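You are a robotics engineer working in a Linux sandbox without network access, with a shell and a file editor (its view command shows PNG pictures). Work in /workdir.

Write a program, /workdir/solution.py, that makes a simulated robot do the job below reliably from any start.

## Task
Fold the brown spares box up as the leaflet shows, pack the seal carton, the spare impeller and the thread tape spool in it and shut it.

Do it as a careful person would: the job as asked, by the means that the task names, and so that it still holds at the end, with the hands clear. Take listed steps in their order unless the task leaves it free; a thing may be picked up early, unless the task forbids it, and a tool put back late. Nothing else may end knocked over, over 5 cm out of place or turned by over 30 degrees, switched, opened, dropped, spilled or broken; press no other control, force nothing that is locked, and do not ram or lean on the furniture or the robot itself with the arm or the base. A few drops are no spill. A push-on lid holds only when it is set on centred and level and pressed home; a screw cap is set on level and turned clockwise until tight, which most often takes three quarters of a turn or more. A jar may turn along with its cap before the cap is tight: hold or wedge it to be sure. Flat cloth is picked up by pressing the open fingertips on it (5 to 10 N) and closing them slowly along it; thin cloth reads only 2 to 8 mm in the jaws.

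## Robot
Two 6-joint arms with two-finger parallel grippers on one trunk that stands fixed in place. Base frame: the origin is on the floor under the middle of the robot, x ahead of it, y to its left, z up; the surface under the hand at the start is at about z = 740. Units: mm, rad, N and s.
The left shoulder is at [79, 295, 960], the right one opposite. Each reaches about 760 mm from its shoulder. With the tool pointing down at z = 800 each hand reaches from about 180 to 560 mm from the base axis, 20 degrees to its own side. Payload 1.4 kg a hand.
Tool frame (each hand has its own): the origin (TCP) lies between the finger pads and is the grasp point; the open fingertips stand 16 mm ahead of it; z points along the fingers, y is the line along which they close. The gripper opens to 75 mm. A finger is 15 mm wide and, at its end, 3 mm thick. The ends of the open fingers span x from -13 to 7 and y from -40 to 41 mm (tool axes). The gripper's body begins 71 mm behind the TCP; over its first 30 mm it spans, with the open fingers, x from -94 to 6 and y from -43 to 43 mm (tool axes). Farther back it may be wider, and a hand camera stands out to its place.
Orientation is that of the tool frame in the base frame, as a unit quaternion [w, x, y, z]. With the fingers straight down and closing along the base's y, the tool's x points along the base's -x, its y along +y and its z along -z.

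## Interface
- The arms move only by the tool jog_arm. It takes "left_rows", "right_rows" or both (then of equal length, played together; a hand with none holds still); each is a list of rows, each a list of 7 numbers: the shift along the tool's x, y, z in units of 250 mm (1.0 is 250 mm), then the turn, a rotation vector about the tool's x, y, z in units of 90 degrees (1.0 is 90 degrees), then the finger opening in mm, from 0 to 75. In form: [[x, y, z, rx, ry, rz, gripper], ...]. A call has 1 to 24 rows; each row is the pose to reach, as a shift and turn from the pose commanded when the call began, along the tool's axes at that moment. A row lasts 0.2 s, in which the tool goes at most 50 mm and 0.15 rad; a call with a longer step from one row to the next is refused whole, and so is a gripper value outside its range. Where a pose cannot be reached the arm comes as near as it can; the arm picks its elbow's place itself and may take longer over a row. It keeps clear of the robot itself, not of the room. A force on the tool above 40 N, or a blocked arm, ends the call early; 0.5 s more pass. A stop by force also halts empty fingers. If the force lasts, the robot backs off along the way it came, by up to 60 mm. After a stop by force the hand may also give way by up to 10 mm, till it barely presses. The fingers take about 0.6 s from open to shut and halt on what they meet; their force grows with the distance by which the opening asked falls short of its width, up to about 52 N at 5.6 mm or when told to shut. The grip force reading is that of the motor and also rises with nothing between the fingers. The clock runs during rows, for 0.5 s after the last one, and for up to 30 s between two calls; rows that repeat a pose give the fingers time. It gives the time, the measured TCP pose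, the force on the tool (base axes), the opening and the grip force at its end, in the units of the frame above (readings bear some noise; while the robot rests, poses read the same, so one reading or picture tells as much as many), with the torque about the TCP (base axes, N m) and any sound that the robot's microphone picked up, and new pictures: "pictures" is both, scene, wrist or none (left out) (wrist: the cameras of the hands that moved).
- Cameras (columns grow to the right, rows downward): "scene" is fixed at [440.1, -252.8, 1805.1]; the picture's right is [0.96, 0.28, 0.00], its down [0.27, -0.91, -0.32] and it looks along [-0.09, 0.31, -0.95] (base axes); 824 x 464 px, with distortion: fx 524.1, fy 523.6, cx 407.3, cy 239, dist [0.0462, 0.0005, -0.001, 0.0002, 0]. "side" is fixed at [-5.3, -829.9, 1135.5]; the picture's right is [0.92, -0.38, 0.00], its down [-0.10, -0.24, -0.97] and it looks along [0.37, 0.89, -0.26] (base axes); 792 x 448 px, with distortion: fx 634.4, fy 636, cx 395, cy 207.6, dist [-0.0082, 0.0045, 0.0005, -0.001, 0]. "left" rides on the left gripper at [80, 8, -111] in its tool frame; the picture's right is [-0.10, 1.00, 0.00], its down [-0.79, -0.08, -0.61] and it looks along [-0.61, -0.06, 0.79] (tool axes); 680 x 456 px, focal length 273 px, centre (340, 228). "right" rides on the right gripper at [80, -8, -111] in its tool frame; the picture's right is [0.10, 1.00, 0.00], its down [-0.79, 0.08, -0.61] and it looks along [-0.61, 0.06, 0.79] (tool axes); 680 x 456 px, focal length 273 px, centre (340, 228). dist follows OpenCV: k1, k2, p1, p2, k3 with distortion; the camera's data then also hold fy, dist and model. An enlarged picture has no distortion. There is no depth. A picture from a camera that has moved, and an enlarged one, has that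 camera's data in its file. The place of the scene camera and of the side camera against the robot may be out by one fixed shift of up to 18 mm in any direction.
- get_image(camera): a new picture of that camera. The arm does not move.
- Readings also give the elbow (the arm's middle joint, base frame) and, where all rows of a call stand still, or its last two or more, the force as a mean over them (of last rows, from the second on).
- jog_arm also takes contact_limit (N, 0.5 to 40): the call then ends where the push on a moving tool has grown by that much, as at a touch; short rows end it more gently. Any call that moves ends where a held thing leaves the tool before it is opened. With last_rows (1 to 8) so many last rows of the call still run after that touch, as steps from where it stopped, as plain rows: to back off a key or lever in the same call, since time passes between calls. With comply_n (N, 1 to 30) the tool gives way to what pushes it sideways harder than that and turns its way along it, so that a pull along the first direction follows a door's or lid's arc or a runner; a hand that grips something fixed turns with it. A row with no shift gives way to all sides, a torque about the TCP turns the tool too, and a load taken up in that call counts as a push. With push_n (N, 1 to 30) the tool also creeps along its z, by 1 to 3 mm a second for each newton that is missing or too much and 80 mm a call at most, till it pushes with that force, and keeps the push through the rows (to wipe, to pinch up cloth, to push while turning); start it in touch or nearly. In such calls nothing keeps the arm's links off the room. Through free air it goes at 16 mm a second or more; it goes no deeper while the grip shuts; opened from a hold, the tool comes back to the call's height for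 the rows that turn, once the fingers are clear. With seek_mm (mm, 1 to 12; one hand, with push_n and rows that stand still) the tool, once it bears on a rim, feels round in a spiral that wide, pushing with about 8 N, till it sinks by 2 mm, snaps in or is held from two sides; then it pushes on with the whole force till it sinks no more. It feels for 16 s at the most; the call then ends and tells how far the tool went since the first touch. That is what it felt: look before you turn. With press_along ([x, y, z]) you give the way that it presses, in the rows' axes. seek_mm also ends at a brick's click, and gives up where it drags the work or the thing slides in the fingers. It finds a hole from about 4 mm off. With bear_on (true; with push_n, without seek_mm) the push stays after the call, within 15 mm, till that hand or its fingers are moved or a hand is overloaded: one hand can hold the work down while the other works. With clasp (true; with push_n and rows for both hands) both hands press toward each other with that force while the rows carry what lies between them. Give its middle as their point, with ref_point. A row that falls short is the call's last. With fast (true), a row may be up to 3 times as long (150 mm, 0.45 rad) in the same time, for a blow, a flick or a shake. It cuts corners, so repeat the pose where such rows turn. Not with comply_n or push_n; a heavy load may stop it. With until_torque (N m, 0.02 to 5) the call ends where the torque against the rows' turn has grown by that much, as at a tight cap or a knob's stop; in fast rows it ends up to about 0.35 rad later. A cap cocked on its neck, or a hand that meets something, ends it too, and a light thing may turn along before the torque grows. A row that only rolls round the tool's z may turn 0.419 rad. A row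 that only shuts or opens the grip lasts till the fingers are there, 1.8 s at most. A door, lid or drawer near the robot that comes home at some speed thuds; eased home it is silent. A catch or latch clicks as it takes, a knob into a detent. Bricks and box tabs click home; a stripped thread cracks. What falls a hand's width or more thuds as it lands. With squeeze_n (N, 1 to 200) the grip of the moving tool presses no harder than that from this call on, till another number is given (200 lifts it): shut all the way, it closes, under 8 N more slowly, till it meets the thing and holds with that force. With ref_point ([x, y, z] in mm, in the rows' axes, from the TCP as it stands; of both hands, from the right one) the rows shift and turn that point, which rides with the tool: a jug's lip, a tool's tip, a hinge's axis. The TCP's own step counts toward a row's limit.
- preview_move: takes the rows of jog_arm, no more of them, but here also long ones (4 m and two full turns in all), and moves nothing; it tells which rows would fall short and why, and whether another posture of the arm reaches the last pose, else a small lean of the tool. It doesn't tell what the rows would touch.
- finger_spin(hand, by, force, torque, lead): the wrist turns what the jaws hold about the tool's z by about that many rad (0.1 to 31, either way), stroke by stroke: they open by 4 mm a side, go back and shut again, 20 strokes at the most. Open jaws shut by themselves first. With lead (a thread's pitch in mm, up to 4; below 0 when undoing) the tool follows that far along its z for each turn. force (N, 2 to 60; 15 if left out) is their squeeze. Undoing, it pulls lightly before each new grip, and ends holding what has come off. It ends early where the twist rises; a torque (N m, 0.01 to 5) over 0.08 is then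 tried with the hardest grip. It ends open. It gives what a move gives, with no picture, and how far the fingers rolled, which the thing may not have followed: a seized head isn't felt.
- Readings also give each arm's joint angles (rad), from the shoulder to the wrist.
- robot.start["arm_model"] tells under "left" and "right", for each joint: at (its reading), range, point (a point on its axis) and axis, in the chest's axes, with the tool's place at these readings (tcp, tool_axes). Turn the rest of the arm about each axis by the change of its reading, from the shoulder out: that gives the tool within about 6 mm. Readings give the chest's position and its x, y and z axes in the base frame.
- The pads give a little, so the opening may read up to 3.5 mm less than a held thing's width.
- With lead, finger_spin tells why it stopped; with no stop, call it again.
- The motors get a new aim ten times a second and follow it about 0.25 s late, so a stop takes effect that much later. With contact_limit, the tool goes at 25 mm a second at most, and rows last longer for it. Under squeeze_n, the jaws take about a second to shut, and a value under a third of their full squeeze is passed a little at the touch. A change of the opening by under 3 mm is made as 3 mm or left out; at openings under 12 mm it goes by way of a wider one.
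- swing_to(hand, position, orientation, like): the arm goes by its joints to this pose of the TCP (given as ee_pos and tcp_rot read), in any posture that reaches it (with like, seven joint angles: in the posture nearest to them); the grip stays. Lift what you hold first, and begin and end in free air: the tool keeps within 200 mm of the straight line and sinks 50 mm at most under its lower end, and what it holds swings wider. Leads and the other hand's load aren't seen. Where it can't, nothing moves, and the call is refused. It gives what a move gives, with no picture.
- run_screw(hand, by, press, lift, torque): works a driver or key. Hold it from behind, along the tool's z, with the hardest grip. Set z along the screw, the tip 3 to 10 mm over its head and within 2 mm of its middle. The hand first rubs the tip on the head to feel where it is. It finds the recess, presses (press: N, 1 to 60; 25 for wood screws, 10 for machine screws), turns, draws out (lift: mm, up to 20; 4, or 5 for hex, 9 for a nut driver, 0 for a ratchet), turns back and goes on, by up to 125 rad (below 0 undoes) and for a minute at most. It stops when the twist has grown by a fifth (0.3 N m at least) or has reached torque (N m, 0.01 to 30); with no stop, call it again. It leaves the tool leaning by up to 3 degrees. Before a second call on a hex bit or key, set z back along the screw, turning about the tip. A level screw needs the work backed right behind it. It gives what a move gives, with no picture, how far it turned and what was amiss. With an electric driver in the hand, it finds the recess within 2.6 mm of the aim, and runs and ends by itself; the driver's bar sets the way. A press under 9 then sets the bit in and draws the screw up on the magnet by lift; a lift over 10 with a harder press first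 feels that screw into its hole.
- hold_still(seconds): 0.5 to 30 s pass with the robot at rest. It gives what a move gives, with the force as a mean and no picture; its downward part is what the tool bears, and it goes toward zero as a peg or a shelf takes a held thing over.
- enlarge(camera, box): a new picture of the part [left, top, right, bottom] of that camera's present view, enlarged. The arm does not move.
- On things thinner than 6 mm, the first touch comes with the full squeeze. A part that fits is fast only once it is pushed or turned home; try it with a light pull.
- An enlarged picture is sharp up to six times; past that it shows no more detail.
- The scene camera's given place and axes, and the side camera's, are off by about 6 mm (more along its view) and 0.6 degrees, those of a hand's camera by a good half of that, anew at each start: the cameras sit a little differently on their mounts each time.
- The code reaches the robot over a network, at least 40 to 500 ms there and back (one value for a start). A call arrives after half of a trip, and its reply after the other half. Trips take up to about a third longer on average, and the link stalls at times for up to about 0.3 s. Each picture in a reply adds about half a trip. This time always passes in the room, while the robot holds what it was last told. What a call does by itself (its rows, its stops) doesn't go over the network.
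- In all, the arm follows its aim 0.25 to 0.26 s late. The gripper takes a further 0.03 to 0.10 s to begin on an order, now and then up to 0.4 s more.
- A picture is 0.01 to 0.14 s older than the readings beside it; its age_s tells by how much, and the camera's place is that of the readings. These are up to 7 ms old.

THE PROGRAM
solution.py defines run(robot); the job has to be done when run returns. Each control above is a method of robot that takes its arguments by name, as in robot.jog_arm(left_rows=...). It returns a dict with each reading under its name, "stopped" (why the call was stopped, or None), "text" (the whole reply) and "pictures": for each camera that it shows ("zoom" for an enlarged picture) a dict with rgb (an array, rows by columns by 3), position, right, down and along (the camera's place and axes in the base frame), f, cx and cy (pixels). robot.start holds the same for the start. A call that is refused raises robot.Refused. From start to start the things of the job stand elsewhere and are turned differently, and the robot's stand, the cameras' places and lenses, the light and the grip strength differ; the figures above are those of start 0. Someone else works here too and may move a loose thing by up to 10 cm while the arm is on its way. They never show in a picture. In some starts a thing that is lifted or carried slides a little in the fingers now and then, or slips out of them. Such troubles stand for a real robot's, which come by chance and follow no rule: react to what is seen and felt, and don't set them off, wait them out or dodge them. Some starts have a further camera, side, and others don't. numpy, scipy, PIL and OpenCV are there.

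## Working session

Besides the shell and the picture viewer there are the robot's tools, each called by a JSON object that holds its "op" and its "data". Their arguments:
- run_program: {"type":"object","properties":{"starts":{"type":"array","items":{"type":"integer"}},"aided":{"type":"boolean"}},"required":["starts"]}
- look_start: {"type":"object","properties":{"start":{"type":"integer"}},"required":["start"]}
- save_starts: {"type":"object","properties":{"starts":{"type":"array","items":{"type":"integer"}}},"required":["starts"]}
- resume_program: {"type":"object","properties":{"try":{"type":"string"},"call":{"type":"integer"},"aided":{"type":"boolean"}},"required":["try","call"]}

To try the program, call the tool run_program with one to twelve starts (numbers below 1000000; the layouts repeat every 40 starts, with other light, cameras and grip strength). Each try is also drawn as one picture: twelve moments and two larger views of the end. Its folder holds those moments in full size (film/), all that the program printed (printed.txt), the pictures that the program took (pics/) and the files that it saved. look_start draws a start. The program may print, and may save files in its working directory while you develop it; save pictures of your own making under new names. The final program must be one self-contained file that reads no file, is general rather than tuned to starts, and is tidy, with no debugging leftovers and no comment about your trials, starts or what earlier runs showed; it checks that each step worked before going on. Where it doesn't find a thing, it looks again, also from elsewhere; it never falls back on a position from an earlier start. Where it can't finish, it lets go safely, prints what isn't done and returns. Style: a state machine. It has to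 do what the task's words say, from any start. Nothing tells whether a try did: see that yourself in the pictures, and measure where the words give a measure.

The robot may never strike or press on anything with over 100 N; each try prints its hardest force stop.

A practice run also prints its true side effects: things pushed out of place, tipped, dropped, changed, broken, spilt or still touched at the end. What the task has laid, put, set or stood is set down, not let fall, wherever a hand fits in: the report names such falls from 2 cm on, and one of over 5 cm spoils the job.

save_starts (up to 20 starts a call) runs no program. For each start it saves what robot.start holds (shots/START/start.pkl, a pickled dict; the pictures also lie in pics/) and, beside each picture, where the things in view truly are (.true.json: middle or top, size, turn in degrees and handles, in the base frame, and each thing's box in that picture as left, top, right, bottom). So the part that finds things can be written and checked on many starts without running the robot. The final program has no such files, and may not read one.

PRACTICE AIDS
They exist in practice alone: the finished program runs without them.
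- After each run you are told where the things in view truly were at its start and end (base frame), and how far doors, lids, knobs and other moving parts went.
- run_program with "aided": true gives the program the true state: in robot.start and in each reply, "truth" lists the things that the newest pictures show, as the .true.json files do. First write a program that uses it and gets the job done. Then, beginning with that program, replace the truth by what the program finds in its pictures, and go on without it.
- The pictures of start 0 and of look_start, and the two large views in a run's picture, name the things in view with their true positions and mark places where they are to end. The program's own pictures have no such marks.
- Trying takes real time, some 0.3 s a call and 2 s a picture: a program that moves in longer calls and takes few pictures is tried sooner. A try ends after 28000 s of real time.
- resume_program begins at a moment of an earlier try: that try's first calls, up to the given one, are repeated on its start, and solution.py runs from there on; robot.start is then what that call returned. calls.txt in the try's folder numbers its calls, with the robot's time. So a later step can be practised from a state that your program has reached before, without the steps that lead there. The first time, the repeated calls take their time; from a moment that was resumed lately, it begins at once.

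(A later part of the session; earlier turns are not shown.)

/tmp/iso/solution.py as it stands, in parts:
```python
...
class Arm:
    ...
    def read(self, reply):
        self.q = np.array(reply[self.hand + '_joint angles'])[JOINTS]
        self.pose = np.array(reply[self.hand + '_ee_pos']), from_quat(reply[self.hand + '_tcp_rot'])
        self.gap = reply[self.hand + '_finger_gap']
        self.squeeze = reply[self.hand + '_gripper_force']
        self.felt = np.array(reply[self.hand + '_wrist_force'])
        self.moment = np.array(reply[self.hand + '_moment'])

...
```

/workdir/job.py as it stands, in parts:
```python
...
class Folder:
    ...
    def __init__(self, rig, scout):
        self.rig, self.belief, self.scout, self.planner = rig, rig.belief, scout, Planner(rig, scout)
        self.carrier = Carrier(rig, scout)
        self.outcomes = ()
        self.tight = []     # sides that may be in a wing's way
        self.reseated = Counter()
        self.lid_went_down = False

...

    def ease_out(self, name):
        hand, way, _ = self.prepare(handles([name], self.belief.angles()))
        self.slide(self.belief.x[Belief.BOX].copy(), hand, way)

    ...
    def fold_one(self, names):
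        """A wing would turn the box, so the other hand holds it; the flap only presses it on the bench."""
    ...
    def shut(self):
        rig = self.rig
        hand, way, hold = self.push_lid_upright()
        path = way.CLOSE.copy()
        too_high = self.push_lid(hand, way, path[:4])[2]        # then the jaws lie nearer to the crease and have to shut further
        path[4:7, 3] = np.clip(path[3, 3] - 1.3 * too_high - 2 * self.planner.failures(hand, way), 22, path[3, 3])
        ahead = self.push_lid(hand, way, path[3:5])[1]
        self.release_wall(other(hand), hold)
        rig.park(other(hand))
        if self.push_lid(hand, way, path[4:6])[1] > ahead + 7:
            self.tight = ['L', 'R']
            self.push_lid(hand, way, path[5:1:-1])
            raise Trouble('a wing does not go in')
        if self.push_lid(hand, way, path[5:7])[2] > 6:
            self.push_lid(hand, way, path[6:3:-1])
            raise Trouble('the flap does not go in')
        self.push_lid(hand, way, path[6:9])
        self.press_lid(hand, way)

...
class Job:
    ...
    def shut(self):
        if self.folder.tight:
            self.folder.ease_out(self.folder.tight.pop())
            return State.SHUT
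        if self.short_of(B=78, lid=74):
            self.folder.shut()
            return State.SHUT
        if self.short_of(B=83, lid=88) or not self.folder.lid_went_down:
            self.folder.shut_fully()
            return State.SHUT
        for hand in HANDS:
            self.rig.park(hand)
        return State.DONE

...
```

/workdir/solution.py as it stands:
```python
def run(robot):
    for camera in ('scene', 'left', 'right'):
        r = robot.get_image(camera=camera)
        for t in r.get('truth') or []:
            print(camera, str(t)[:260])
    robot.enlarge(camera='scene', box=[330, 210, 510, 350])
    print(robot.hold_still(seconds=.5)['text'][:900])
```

```bash
cd /workdir && cp cand_131.py solution.py && d=$(ls -d runs/134* | head -1) && ls $d/pics && cat $d/printed.txt | cut -c1-300 && python - "$d" <<'E'
import cv2,glob,sys,numpy as np
f=sorted(glob.glob(sys.argv[1]+'/pics/*.png'))[-4:]
ims=[cv2.resize(cv2.imread(k),(780,540)) for k in f]
while len(ims)<4: ims.append(ims[0]*0)
cv2.imwrite('m.png',np.vstack([np.hstack(ims[:2]),np.hstack(ims[2:])])); print(f)
E
```

```text
765_scene.json
765_scene.png
766_left.json
766_left.png
767_right.json
767_right.png
768_zoom.json
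768_zoom.png
scene {'name': 'brown spares box', 'centre': [385.0, -7.0, 741.0], 'size': [173.0, 133.0, 3.0], 'yaw': -22.0, 'tilt': 0, 'foot_top_z': [740.0, 743.0]}
scene {'name': 'seal carton', 'centre': [335.0, 3.0, 755.0], 'size': [55.0, 40.0, 24.0], 'yaw': 66.0, 'tilt': 0, 'foot_top_z': [743.0, 767.0]}
scene {'name': 'brown spares box inside', 'top': [385.0, -5.0, 743.0], 'size': [146.0, 96.0], 'yaw': -22.0}
scene {'name': 'spare impeller', 'centre': [392.0, 22.0, 754.0], 'size': [52.0, 52.0, 22.0], 'yaw': 12.0, 'tilt': 0, 'foot_top_z': [743.0, 765.0]}
scene {'name': 'thread tape spool', 'centre': [421.0, -35.0, 752.0], 'size': [54.0, 54.0, 18.0], 'yaw': 142.0, 'tilt': 0, 'foot_top_z': [743.0, 761.0]}
scene {'name': 'brown spares box lid flap', 'centre': [387.0, 0.0, 896.0], 'handles': [[383.0, -10.0, 885.0]], 'moves': 'turns', 'axis': [0.93, -0.37, 0.0], 'pivot': [394.0, 15.0, 912.0], 'now': 114.9, 'shut_open': [90.0, 0.0]}
scene {'name': 'brown spares box lid', 'centre': [401.0, 35.0, 854.0], 'moves': 'turns', 'axis': [0.93, -0.37, 0.0], 'pivot': [409.0, 54.0, 796.0], 'now': 19.5, 'shut_open': [90.0, 0.0]}
scene {'name': 'brown spares box left lid wing', 'centre': [317.0, 47.0, 850.0], 'handles': [[309.0, 26.0, 857.0]], 'moves': 'turns', 'axis': [-0.13, -0.32, 0.94], 'pivot': [325.0, 65.0, 855.0], 'now': 88.7, 'shut_open': [90.0, 0.0]}
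scene {'name': 'brown spares box right lid wing', 'centre': [473.0, -15.0, 850.0], 'handles': [[468.0, -37.0, 857.0]], 'moves': 'turns', 'axis': [0.13, 0.32, -0.94], 'pivot': [477.0, 4.0, 855.0], 'now': 80.8, 'shut_open': [90.0, 0.0]}
scene {'name': 'brown spares box wall top', 'centre': [361.0, -66.0, 797.0], 'moves': 'turns', 'axis': [-0.93, 0.37, 0.0], 'pivot': [360.0, -69.0, 796.0], 'now': 78.8, 'shut_open': [90.0, 0.0]}
scene {'name': 'brown spares box back wall', 'centre': [409.0, 55.0, 769.0], 'moves': 'turns', 'axis': [0.93, -0.37, 0.0], 'pivot': [409.0, 55.0, 741.0], 'now': 90.4, 'shut_open': [90.0, 0.0]}
scene {'name': 'brown spares box left back ear', 'centre': [354.0, 73.0, 770.0], 'handles': [[376.0, 65.0, 759.0]], 'moves': 'turns', 'axis': [0.02, -0.01, -1.0], 'pivot': [327.0, 84.0, 770.0], 'now': 90.0, 'shut_open': [90.0, 0.0]}
scene {'name': 'brown spares box right back ear', 'centre': [462.0, 30.0, 770.0], 'handles': [[441.0, 39.0, 766.0]], 'moves': 'turns', 'axis': [0.02, -0.01, 1.0], 'pivot': [489.0, 19.0, 770.0], 'now': 90.0, 'shut_open': [90.0, 0.0]}
scene {'name': 'brown spares box left side', 'centre': [304.0, 25.0, 769.0], 'moves': 'turns', 'axis': [0.37, 0.93, 0.0], 'pivot': [304.0, 25.0, 741.0], 'now': 88.7, 'shut_open': [90.0, 0.0]}
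scene {'name': 'brown spares box inner wall', 'centre': [362.0, -62.0, 771.0], 'handles': [[363.0, -62.0, 752.0]], 'moves': 'turns', 'axis': [-0.93, 0.37, 0.0], 'pivot': [362.0, -63.0, 798.0], 'now': 100.3, 'shut_open': [90.0, 0.0]}
scene {'name': 'brown spares box front wall', 'centre': [360.0, -69.0, 769.0], 'moves': 'turns', 'axis': [-0.93, 0.37, 0.0], 'pivot': [360.0, -69.0, 741.0], 'now': 89.6, 'shut_open': [90.0, 0.0]}
left {'name': 'brown spares box', 'centre': [385.0, -7.0, 741.0], 'size': [173.0, 133.0, 3.0], 'yaw': -22.0, 'tilt': 0, 'foot_top_z': [740.0, 743.0]}
left {'name': 'seal carton', 'centre': [335.0, 3.0, 755.0], 'size': [55.0, 40.0, 24.0], 'yaw': 66.0, 'tilt': 0, 'foot_top_z': [743.0, 767.0]}
left {'name': 'brown spares box inside', 'top': [385.0, -5.0, 743.0], 'size': [146.0, 96.0], 'yaw': -22.0}
left {'name': 'spare impeller', 'centre': [392.0, 22.0, 754.0], 'size': [52.0, 52.0, 22.0], 'yaw': 12.0, 'tilt': 0, 'foot_top_z': [743.0, 765.0]}
left {'name': 'thread tape spool', 'centre': [421.0, -35.0, 752.0], 'size': [54.0, 54.0, 18.0], 'yaw': 142.0, 'tilt': 0, 'foot_top_z': [743.0, 761.0]}
left {'name': 'brown spares box lid flap', 'centre': [387.0, 0.0, 896.0], 'handles': [[383.0, -10.0, 885.0]], 'moves': 'turns', 'axis': [0.93, -0.37, 0.0], 'pivot': [394.0, 15.0, 912.0], 'now': 114.9, 'shut_open': [90.0, 0.0]}
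left {'name': 'brown spares box lid', 'centre': [401.0, 35.0, 854.0], 'moves': 'turns', 'axis': [0.93, -0.37, 0.0], 'pivot': [409.0, 54.0, 796.0], 'now': 19.5, 'shut_open': [90.0, 0.0]}
left {'name': 'brown spares box left lid wing', 'centre': [317.0, 47.0, 850.0], 'handles': [[309.0, 26.0, 857.0]], 'moves': 'turns', 'axis': [-0.13, -0.32, 0.94], 'pivot': [325.0, 65.0, 855.0], 'now': 88.7, 'shut_open': [90.0, 0.0]}
left {'name': 'brown spares box right lid wing', 'centre': [473.0, -15.0, 850.0], 'handles': [[468.0, -37.0, 857.0]], 'moves': 'turns', 'axis': [0.13, 0.32, -0.94], 'pivot': [477.0, 4.0, 855.0], 'now': 80.8, 'shut_open': [90.0, 0.0]}
left {'name': 'brown spares box wall top', 'centre': [361.0, -66.0, 797.0], 'moves': 'turns', 'axis': [-0.93, 0.37, 0.0], 'pivot': [360.0, -69.0, 796.0], 'now': 78.8, 'shut_open': [90.0, 0.0]}
left {'name': 'brown spares box back wall', 'centre': [409.0, 55.0, 769.0], 'moves': 'turns', 'axis': [0.93, -0.37, 0.0], 'pivot': [409.0, 55.0, 741.0], 'now': 90.4, 'shut_open': [90.0, 0.0]}
left {'name': 'brown spares box left back ear', 'centre': [354.0, 73.0, 770.0], 'handles': [[376.0, 65.0, 759.0]], 'moves': 'turns', 'axis': [0.02, -0.01, -1.0], 'pivot': [327.0, 84.0, 770.0], 'now': 90.0, 'shut_open': [90.0, 0.0]}
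left {'name': 'brown spares box right back ear', 'centre': [462.0, 30.0, 770.0], 'handles': [[441.0, 39.0, 766.0]], 'moves': 'turns', 'axis': [0.02, -0.01, 1.0], 'pivot': [489.0, 19.0, 770.0], 'now': 90.0, 'shut_open': [90.0, 0.0]}
left {'name': 'brown spares box left side', 'centre': [304.0, 25.0, 769.0], 'moves': 'turns', 'axis': [0.37, 0.93, 0.0], 'pivot': [304.0, 25.0, 741.0], 'now': 88.7, 'shut_open': [90.0, 0.0]}
left {'name': 'brown spares box inner wall', 'centre': [362.0, -62.0, 771.0], 'handles': [[363.0, -62.0, 752.0]], 'moves': 'turns', 'axis': [-0.93, 0.37, 0.0], 'pivot': [362.0, -63.0, 798.0], 'now': 100.3, 'shut_open': [90.0, 0.0]}
left {'name': 'brown spares box front wall', 'centre': [360.0, -69.0, 769.0], 'moves': 'turns', 'axis': [-0.93, 0.37, 0.0], 'pivot': [360.0, -69.0, 741.0], 'now': 89.6, 'shut_open': [90.0, 0.0]}
right {'name': 'brown spares box', 'centre': [385.0, -7.0, 741.0], 'size': [173.0, 133.0, 3.0], 'yaw': -22.0, 'tilt': 0, 'foot_top_z': [740.0, 743.0]}
right {'name': 'seal carton', 'centre': [335.0, 3.0, 755.0], 'size': [55.0, 40.0, 24.0], 'yaw': 66.0, 'tilt': 0, 'foot_top_z': [743.0, 767.0]}
right {'name': 'brown spares box inside', 'top': [385.0, -5.0, 743.0], 'size': [146.0, 96.0], 'yaw': -22.0}
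right {'name': 'spare impeller', 'centre': [392.0, 22.0, 754.0], 'size': [52.0, 52.0, 22.0], 'yaw': 12.0, 'tilt': 0, 'foot_top_z': [743.0, 765.0]}
right {'name': 'thread tape spool', 'centre': [421.0, -35.0, 752.0], 'size': [54.0, 54.0, 18.0], 'yaw': 142.0, 'tilt': 0, 'foot_top_z': [743.0, 761.0]}
right {'name': 'brown spares box lid flap', 'centre': [387.0, 0.0, 896.0], 'handles': [[383.0, -10.0, 885.0]], 'moves': 'turns', 'axis': [0.93, -0.37, 0.0], 'pivot': [394.0, 15.0, 912.0], 'now': 114.9, 'shut_open': [90.0, 0.0]}
right {'name': 'brown spares box lid', 'centre': [401.0, 35.0, 854.0], 'moves': 'turns', 'axis': [0.93, -0.37, 0.0], 'pivot': [409.0, 54.0, 796.0], 'now': 19.6, 'shut_open': [90.0, 0.0]}
right {'name': 'brown spares box left lid wing', 'centre': [317.0, 47.0, 850.0], 'handles': [[309.0, 26.0, 857.0]], 'moves': 'turns', 'axis': [-0.13, -0.32, 0.94], 'pivot': [325.0, 65.0, 855.0], 'now': 88.7, 'shut_open': [90.0, 0.0]}
right {'name': 'brown spares box right lid wing', 'centre': [473.0, -15.0, 850.0], 'handles': [[468.0, -37.0, 857.0]], 'moves': 'turns', 'axis': [0.13, 0.32, -0.94], 'pivot': [477.0, 4.0, 855.0], 'now': 80.8, 'shut_open': [90.0, 0.0]}
right {'name': 'brown spares box wall top', 'centre': [361.0, -66.0, 797.0], 'moves': 'turns', 'axis': [-0.93, 0.37, 0.0], 'pivot': [360.0, -69.0, 796.0], 'now': 78.9, 'shut_open': [90.0, 0.0]}
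right {'name': 'brown spares box back wall', 'centre': [409.0, 55.0, 769.0], 'moves': 'turns', 'axis': [0.93, -0.37, 0.0], 'pivot': [409.0, 55.0, 741.0], 'now': 90.4, 'shut_open': [90.0, 0.0]}
right {'name': 'brown spares box left back ear', 'centre': [354.0, 73.0, 770.0], 'handles': [[376.0, 65.0, 759.0]], 'moves': 'turns', 'axis': [0.02, -0.01, -1.0], 'pivot': [327.0, 84.0, 770.0], 'now': 90.0, 'shut_open': [90.0, 0.0]}
right {'name': 'brown spares box right back ear', 'centre': [462.0, 30.0, 770.0], 'handles': [[441.0, 39.0, 766.0]], 'moves': 'turns', 'axis': [0.02, -0.01, 1.0], 'pivot': [489.0, 19.0, 770.0], 'now': 90.0, 'shut_open': [90.0, 0.0]}
right {'name': 'brown spares box left side', 'centre': [304.0, 25.0, 769.0], 'moves': 'turns', 'axis': [0.37, 0.93, 0.0], 'pivot': [304.0, 25.0, 741.0], 'now': 88.7, 'shut_open': [90.0, 0.0]}
right {'name': 'brown spares box inner wall', 'centre': [362.0, -62.0, 771.0], 'handles': [[363.0, -62.0, 752.0]], 'moves': 'turns', 'axis': [-0.93, 0.37, 0.0], 'pivot': [362.0, -63.0, 798.0], 'now': 100.3, 'shut_open': [90.0, 0.0]}
right {'name': 'brown spares box front wall', 'centre': [360.0, -69.0, 769.0], 'moves': 'turns', 'axis': [-0.93, 0.37, 0.0], 'pivot': [360.0, -69.0, 741.0], 'now': 89.6, 'shut_open': [90.0, 0.0]}
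time: 1719.5
left_ee_pos: [387.9, 24.7, 904.5]
left_tcp_rot: [0.159, 0.18, 0.948, -0.209]
left_wrist_force: [0.1, 1.2, 3.1]
left_mean force: [-0.91, 0.68, 2.53]
left_moment: [-0.08, -0.05, -0.01]
left_finger_gap: 27.9
left_gripper_force: 1.7
left_joint angles: [0.572, 0.379, 0.0, 1.733, 0.564, 1.309, 0.258]
left_elbow: [159.0, 236.1, 1205.0]
right_ee_pos: [238.2, -473.3, 976.3]
right_tcp_rot: [-0.026, 0.0, 0.999, 0.036]
right_wrist_force: [1.2, -0.8, -0.4]
right_mean force: [0.9, -0.48, 0.1]
right_moment: [0.01, -0.05, 0.0]
right_finger_gap: 74.9
right_gripper_force: 0.0
right_joint angles: [-0.675, 0.113, 0.0, 1.731, 1.381, 1.548, -0.675]
right_elbow: [99.1, -331.0, 1221.9]
chest position: [0.0, -0.1, 960.1]
chest axes: [[1.0, 0.0, 0.0], [0.0, 1.0, 0.0], [0.0, 0.0, 1.0]]
['runs/134_start373/pics/765_scene.png', 'runs/134_start373/pics/766_left.png', 'runs/134_start373/pics/767_right.png', 'runs/134_start373/pics/768_zoom.png']
```

View /workdir/m.png

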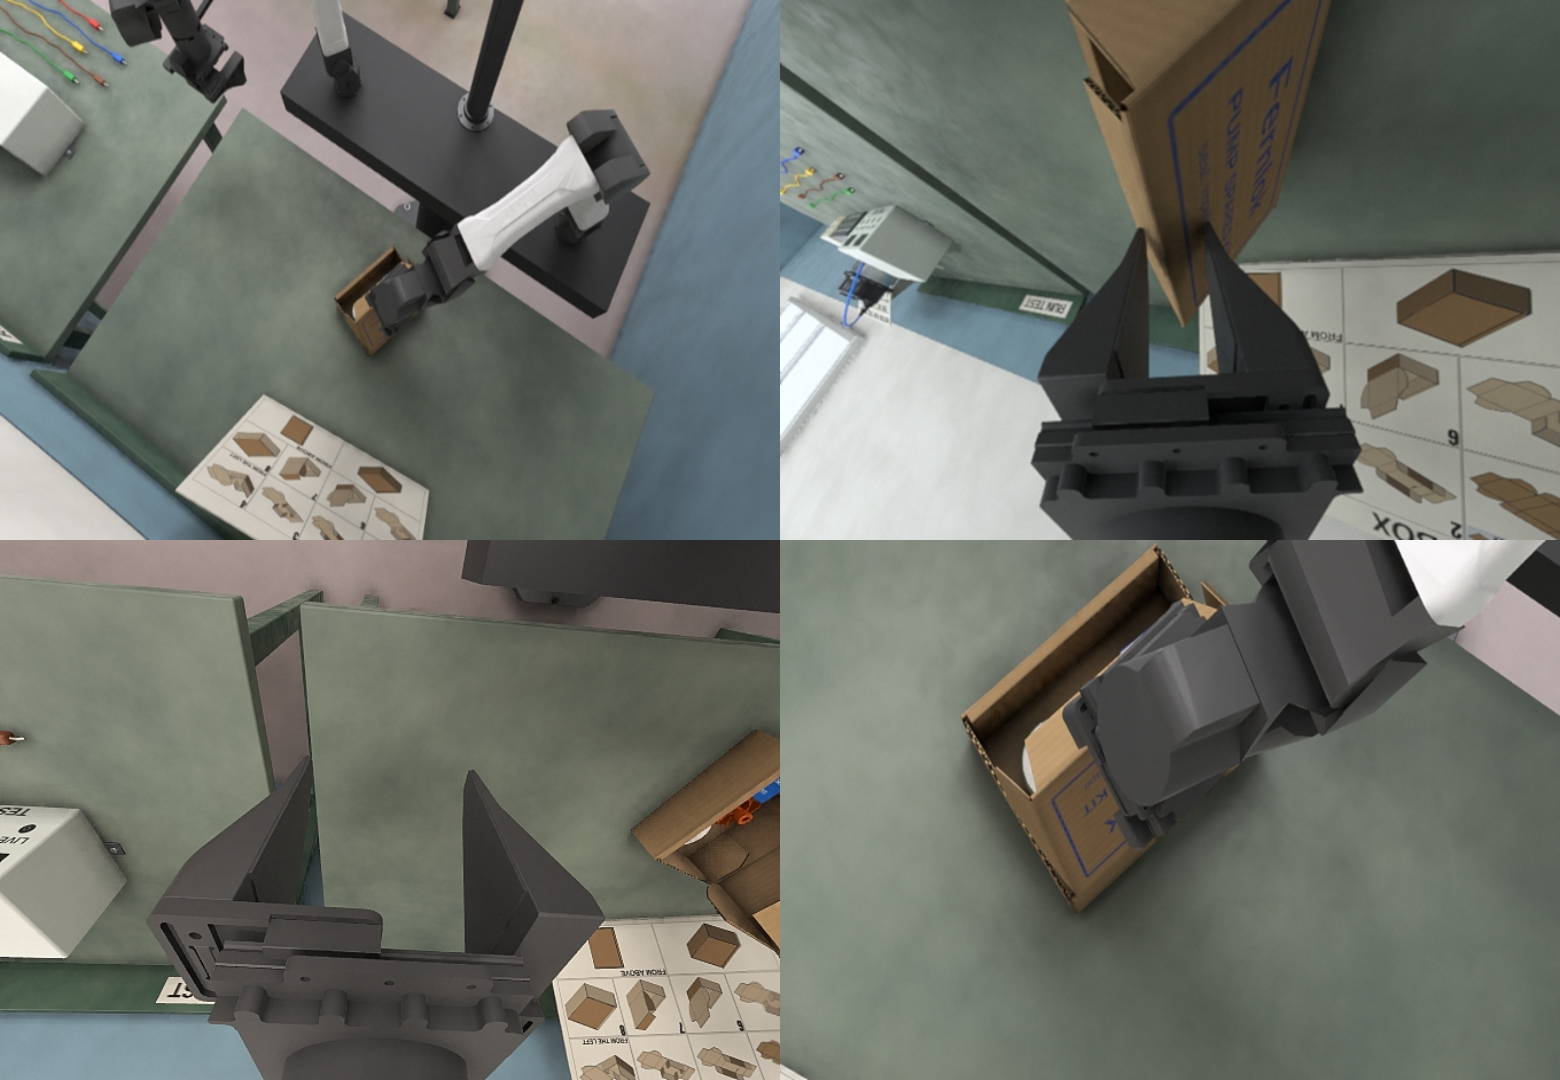

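```bash
cd /workdir && cp job.py job_133.py && cp sv.py sv_133.py && cp job_131.py job.py && cp sv_131.py sv.py && python - <<'E'
s=open('job.py').read()
def rep(a,b):
    global s
    assert s.count(a)==1,a
    s=s.replace(a,b)
rep("""        self.tight = []     # sides that may be in a wing's way
""","""        self.jams, self.tight = 0, []       # how often a wing did not go in, and the panels that may be to blame
""")
rep("""    def ease_out(self, name):
""","""    def make_way(self, name):
        \"\"\"Folds a wing in once more, or eases a side out, so that the wing passes inside the side.\"\"\"
        if name in ('LW', 'RW'):
            return self.fold_one([name])
""")
rep("""            self.tight = ['L', 'R']
""","""            self.jams += 1
            self.tight = ['L', 'R'] if self.jams % 2 else ['LW', 'RW']
""")
rep("self.folder.ease_out(self.folder.tight.pop())","self.folder.make_way(self.folder.tight.pop())")
open('job.py','w').write(s)
E
python build.py s && cp solution.py cand_135.py && python -m py_compile solution.py && diff solution.py cand_131.py; grep -c ease_out solution.py
```

```text
2853 lines
2143c2143
<         self.jams, self.tight = 0, []       # how often a wing did not go in, and the panels that may be to blame
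---
>         self.tight = []     # sides that may be in a wing's way
2247,2250c2247
<     def make_way(self, name):
<         """Folds a wing in once more, or eases a side out, so that the wing passes inside the side."""
<         if name in ('LW', 'RW'):
<             return self.fold_one([name])
---
>     def ease_out(self, name):
2668,2669c2665
<             self.jams += 1
<             self.tight = ['L', 'R'] if self.jams % 2 else ['LW', 'RW']
---
>             self.tight = ['L', 'R']
2818c2814
<             self.folder.make_way(self.folder.tight.pop())
---
>             self.folder.ease_out(self.folder.tight.pop())
0
```

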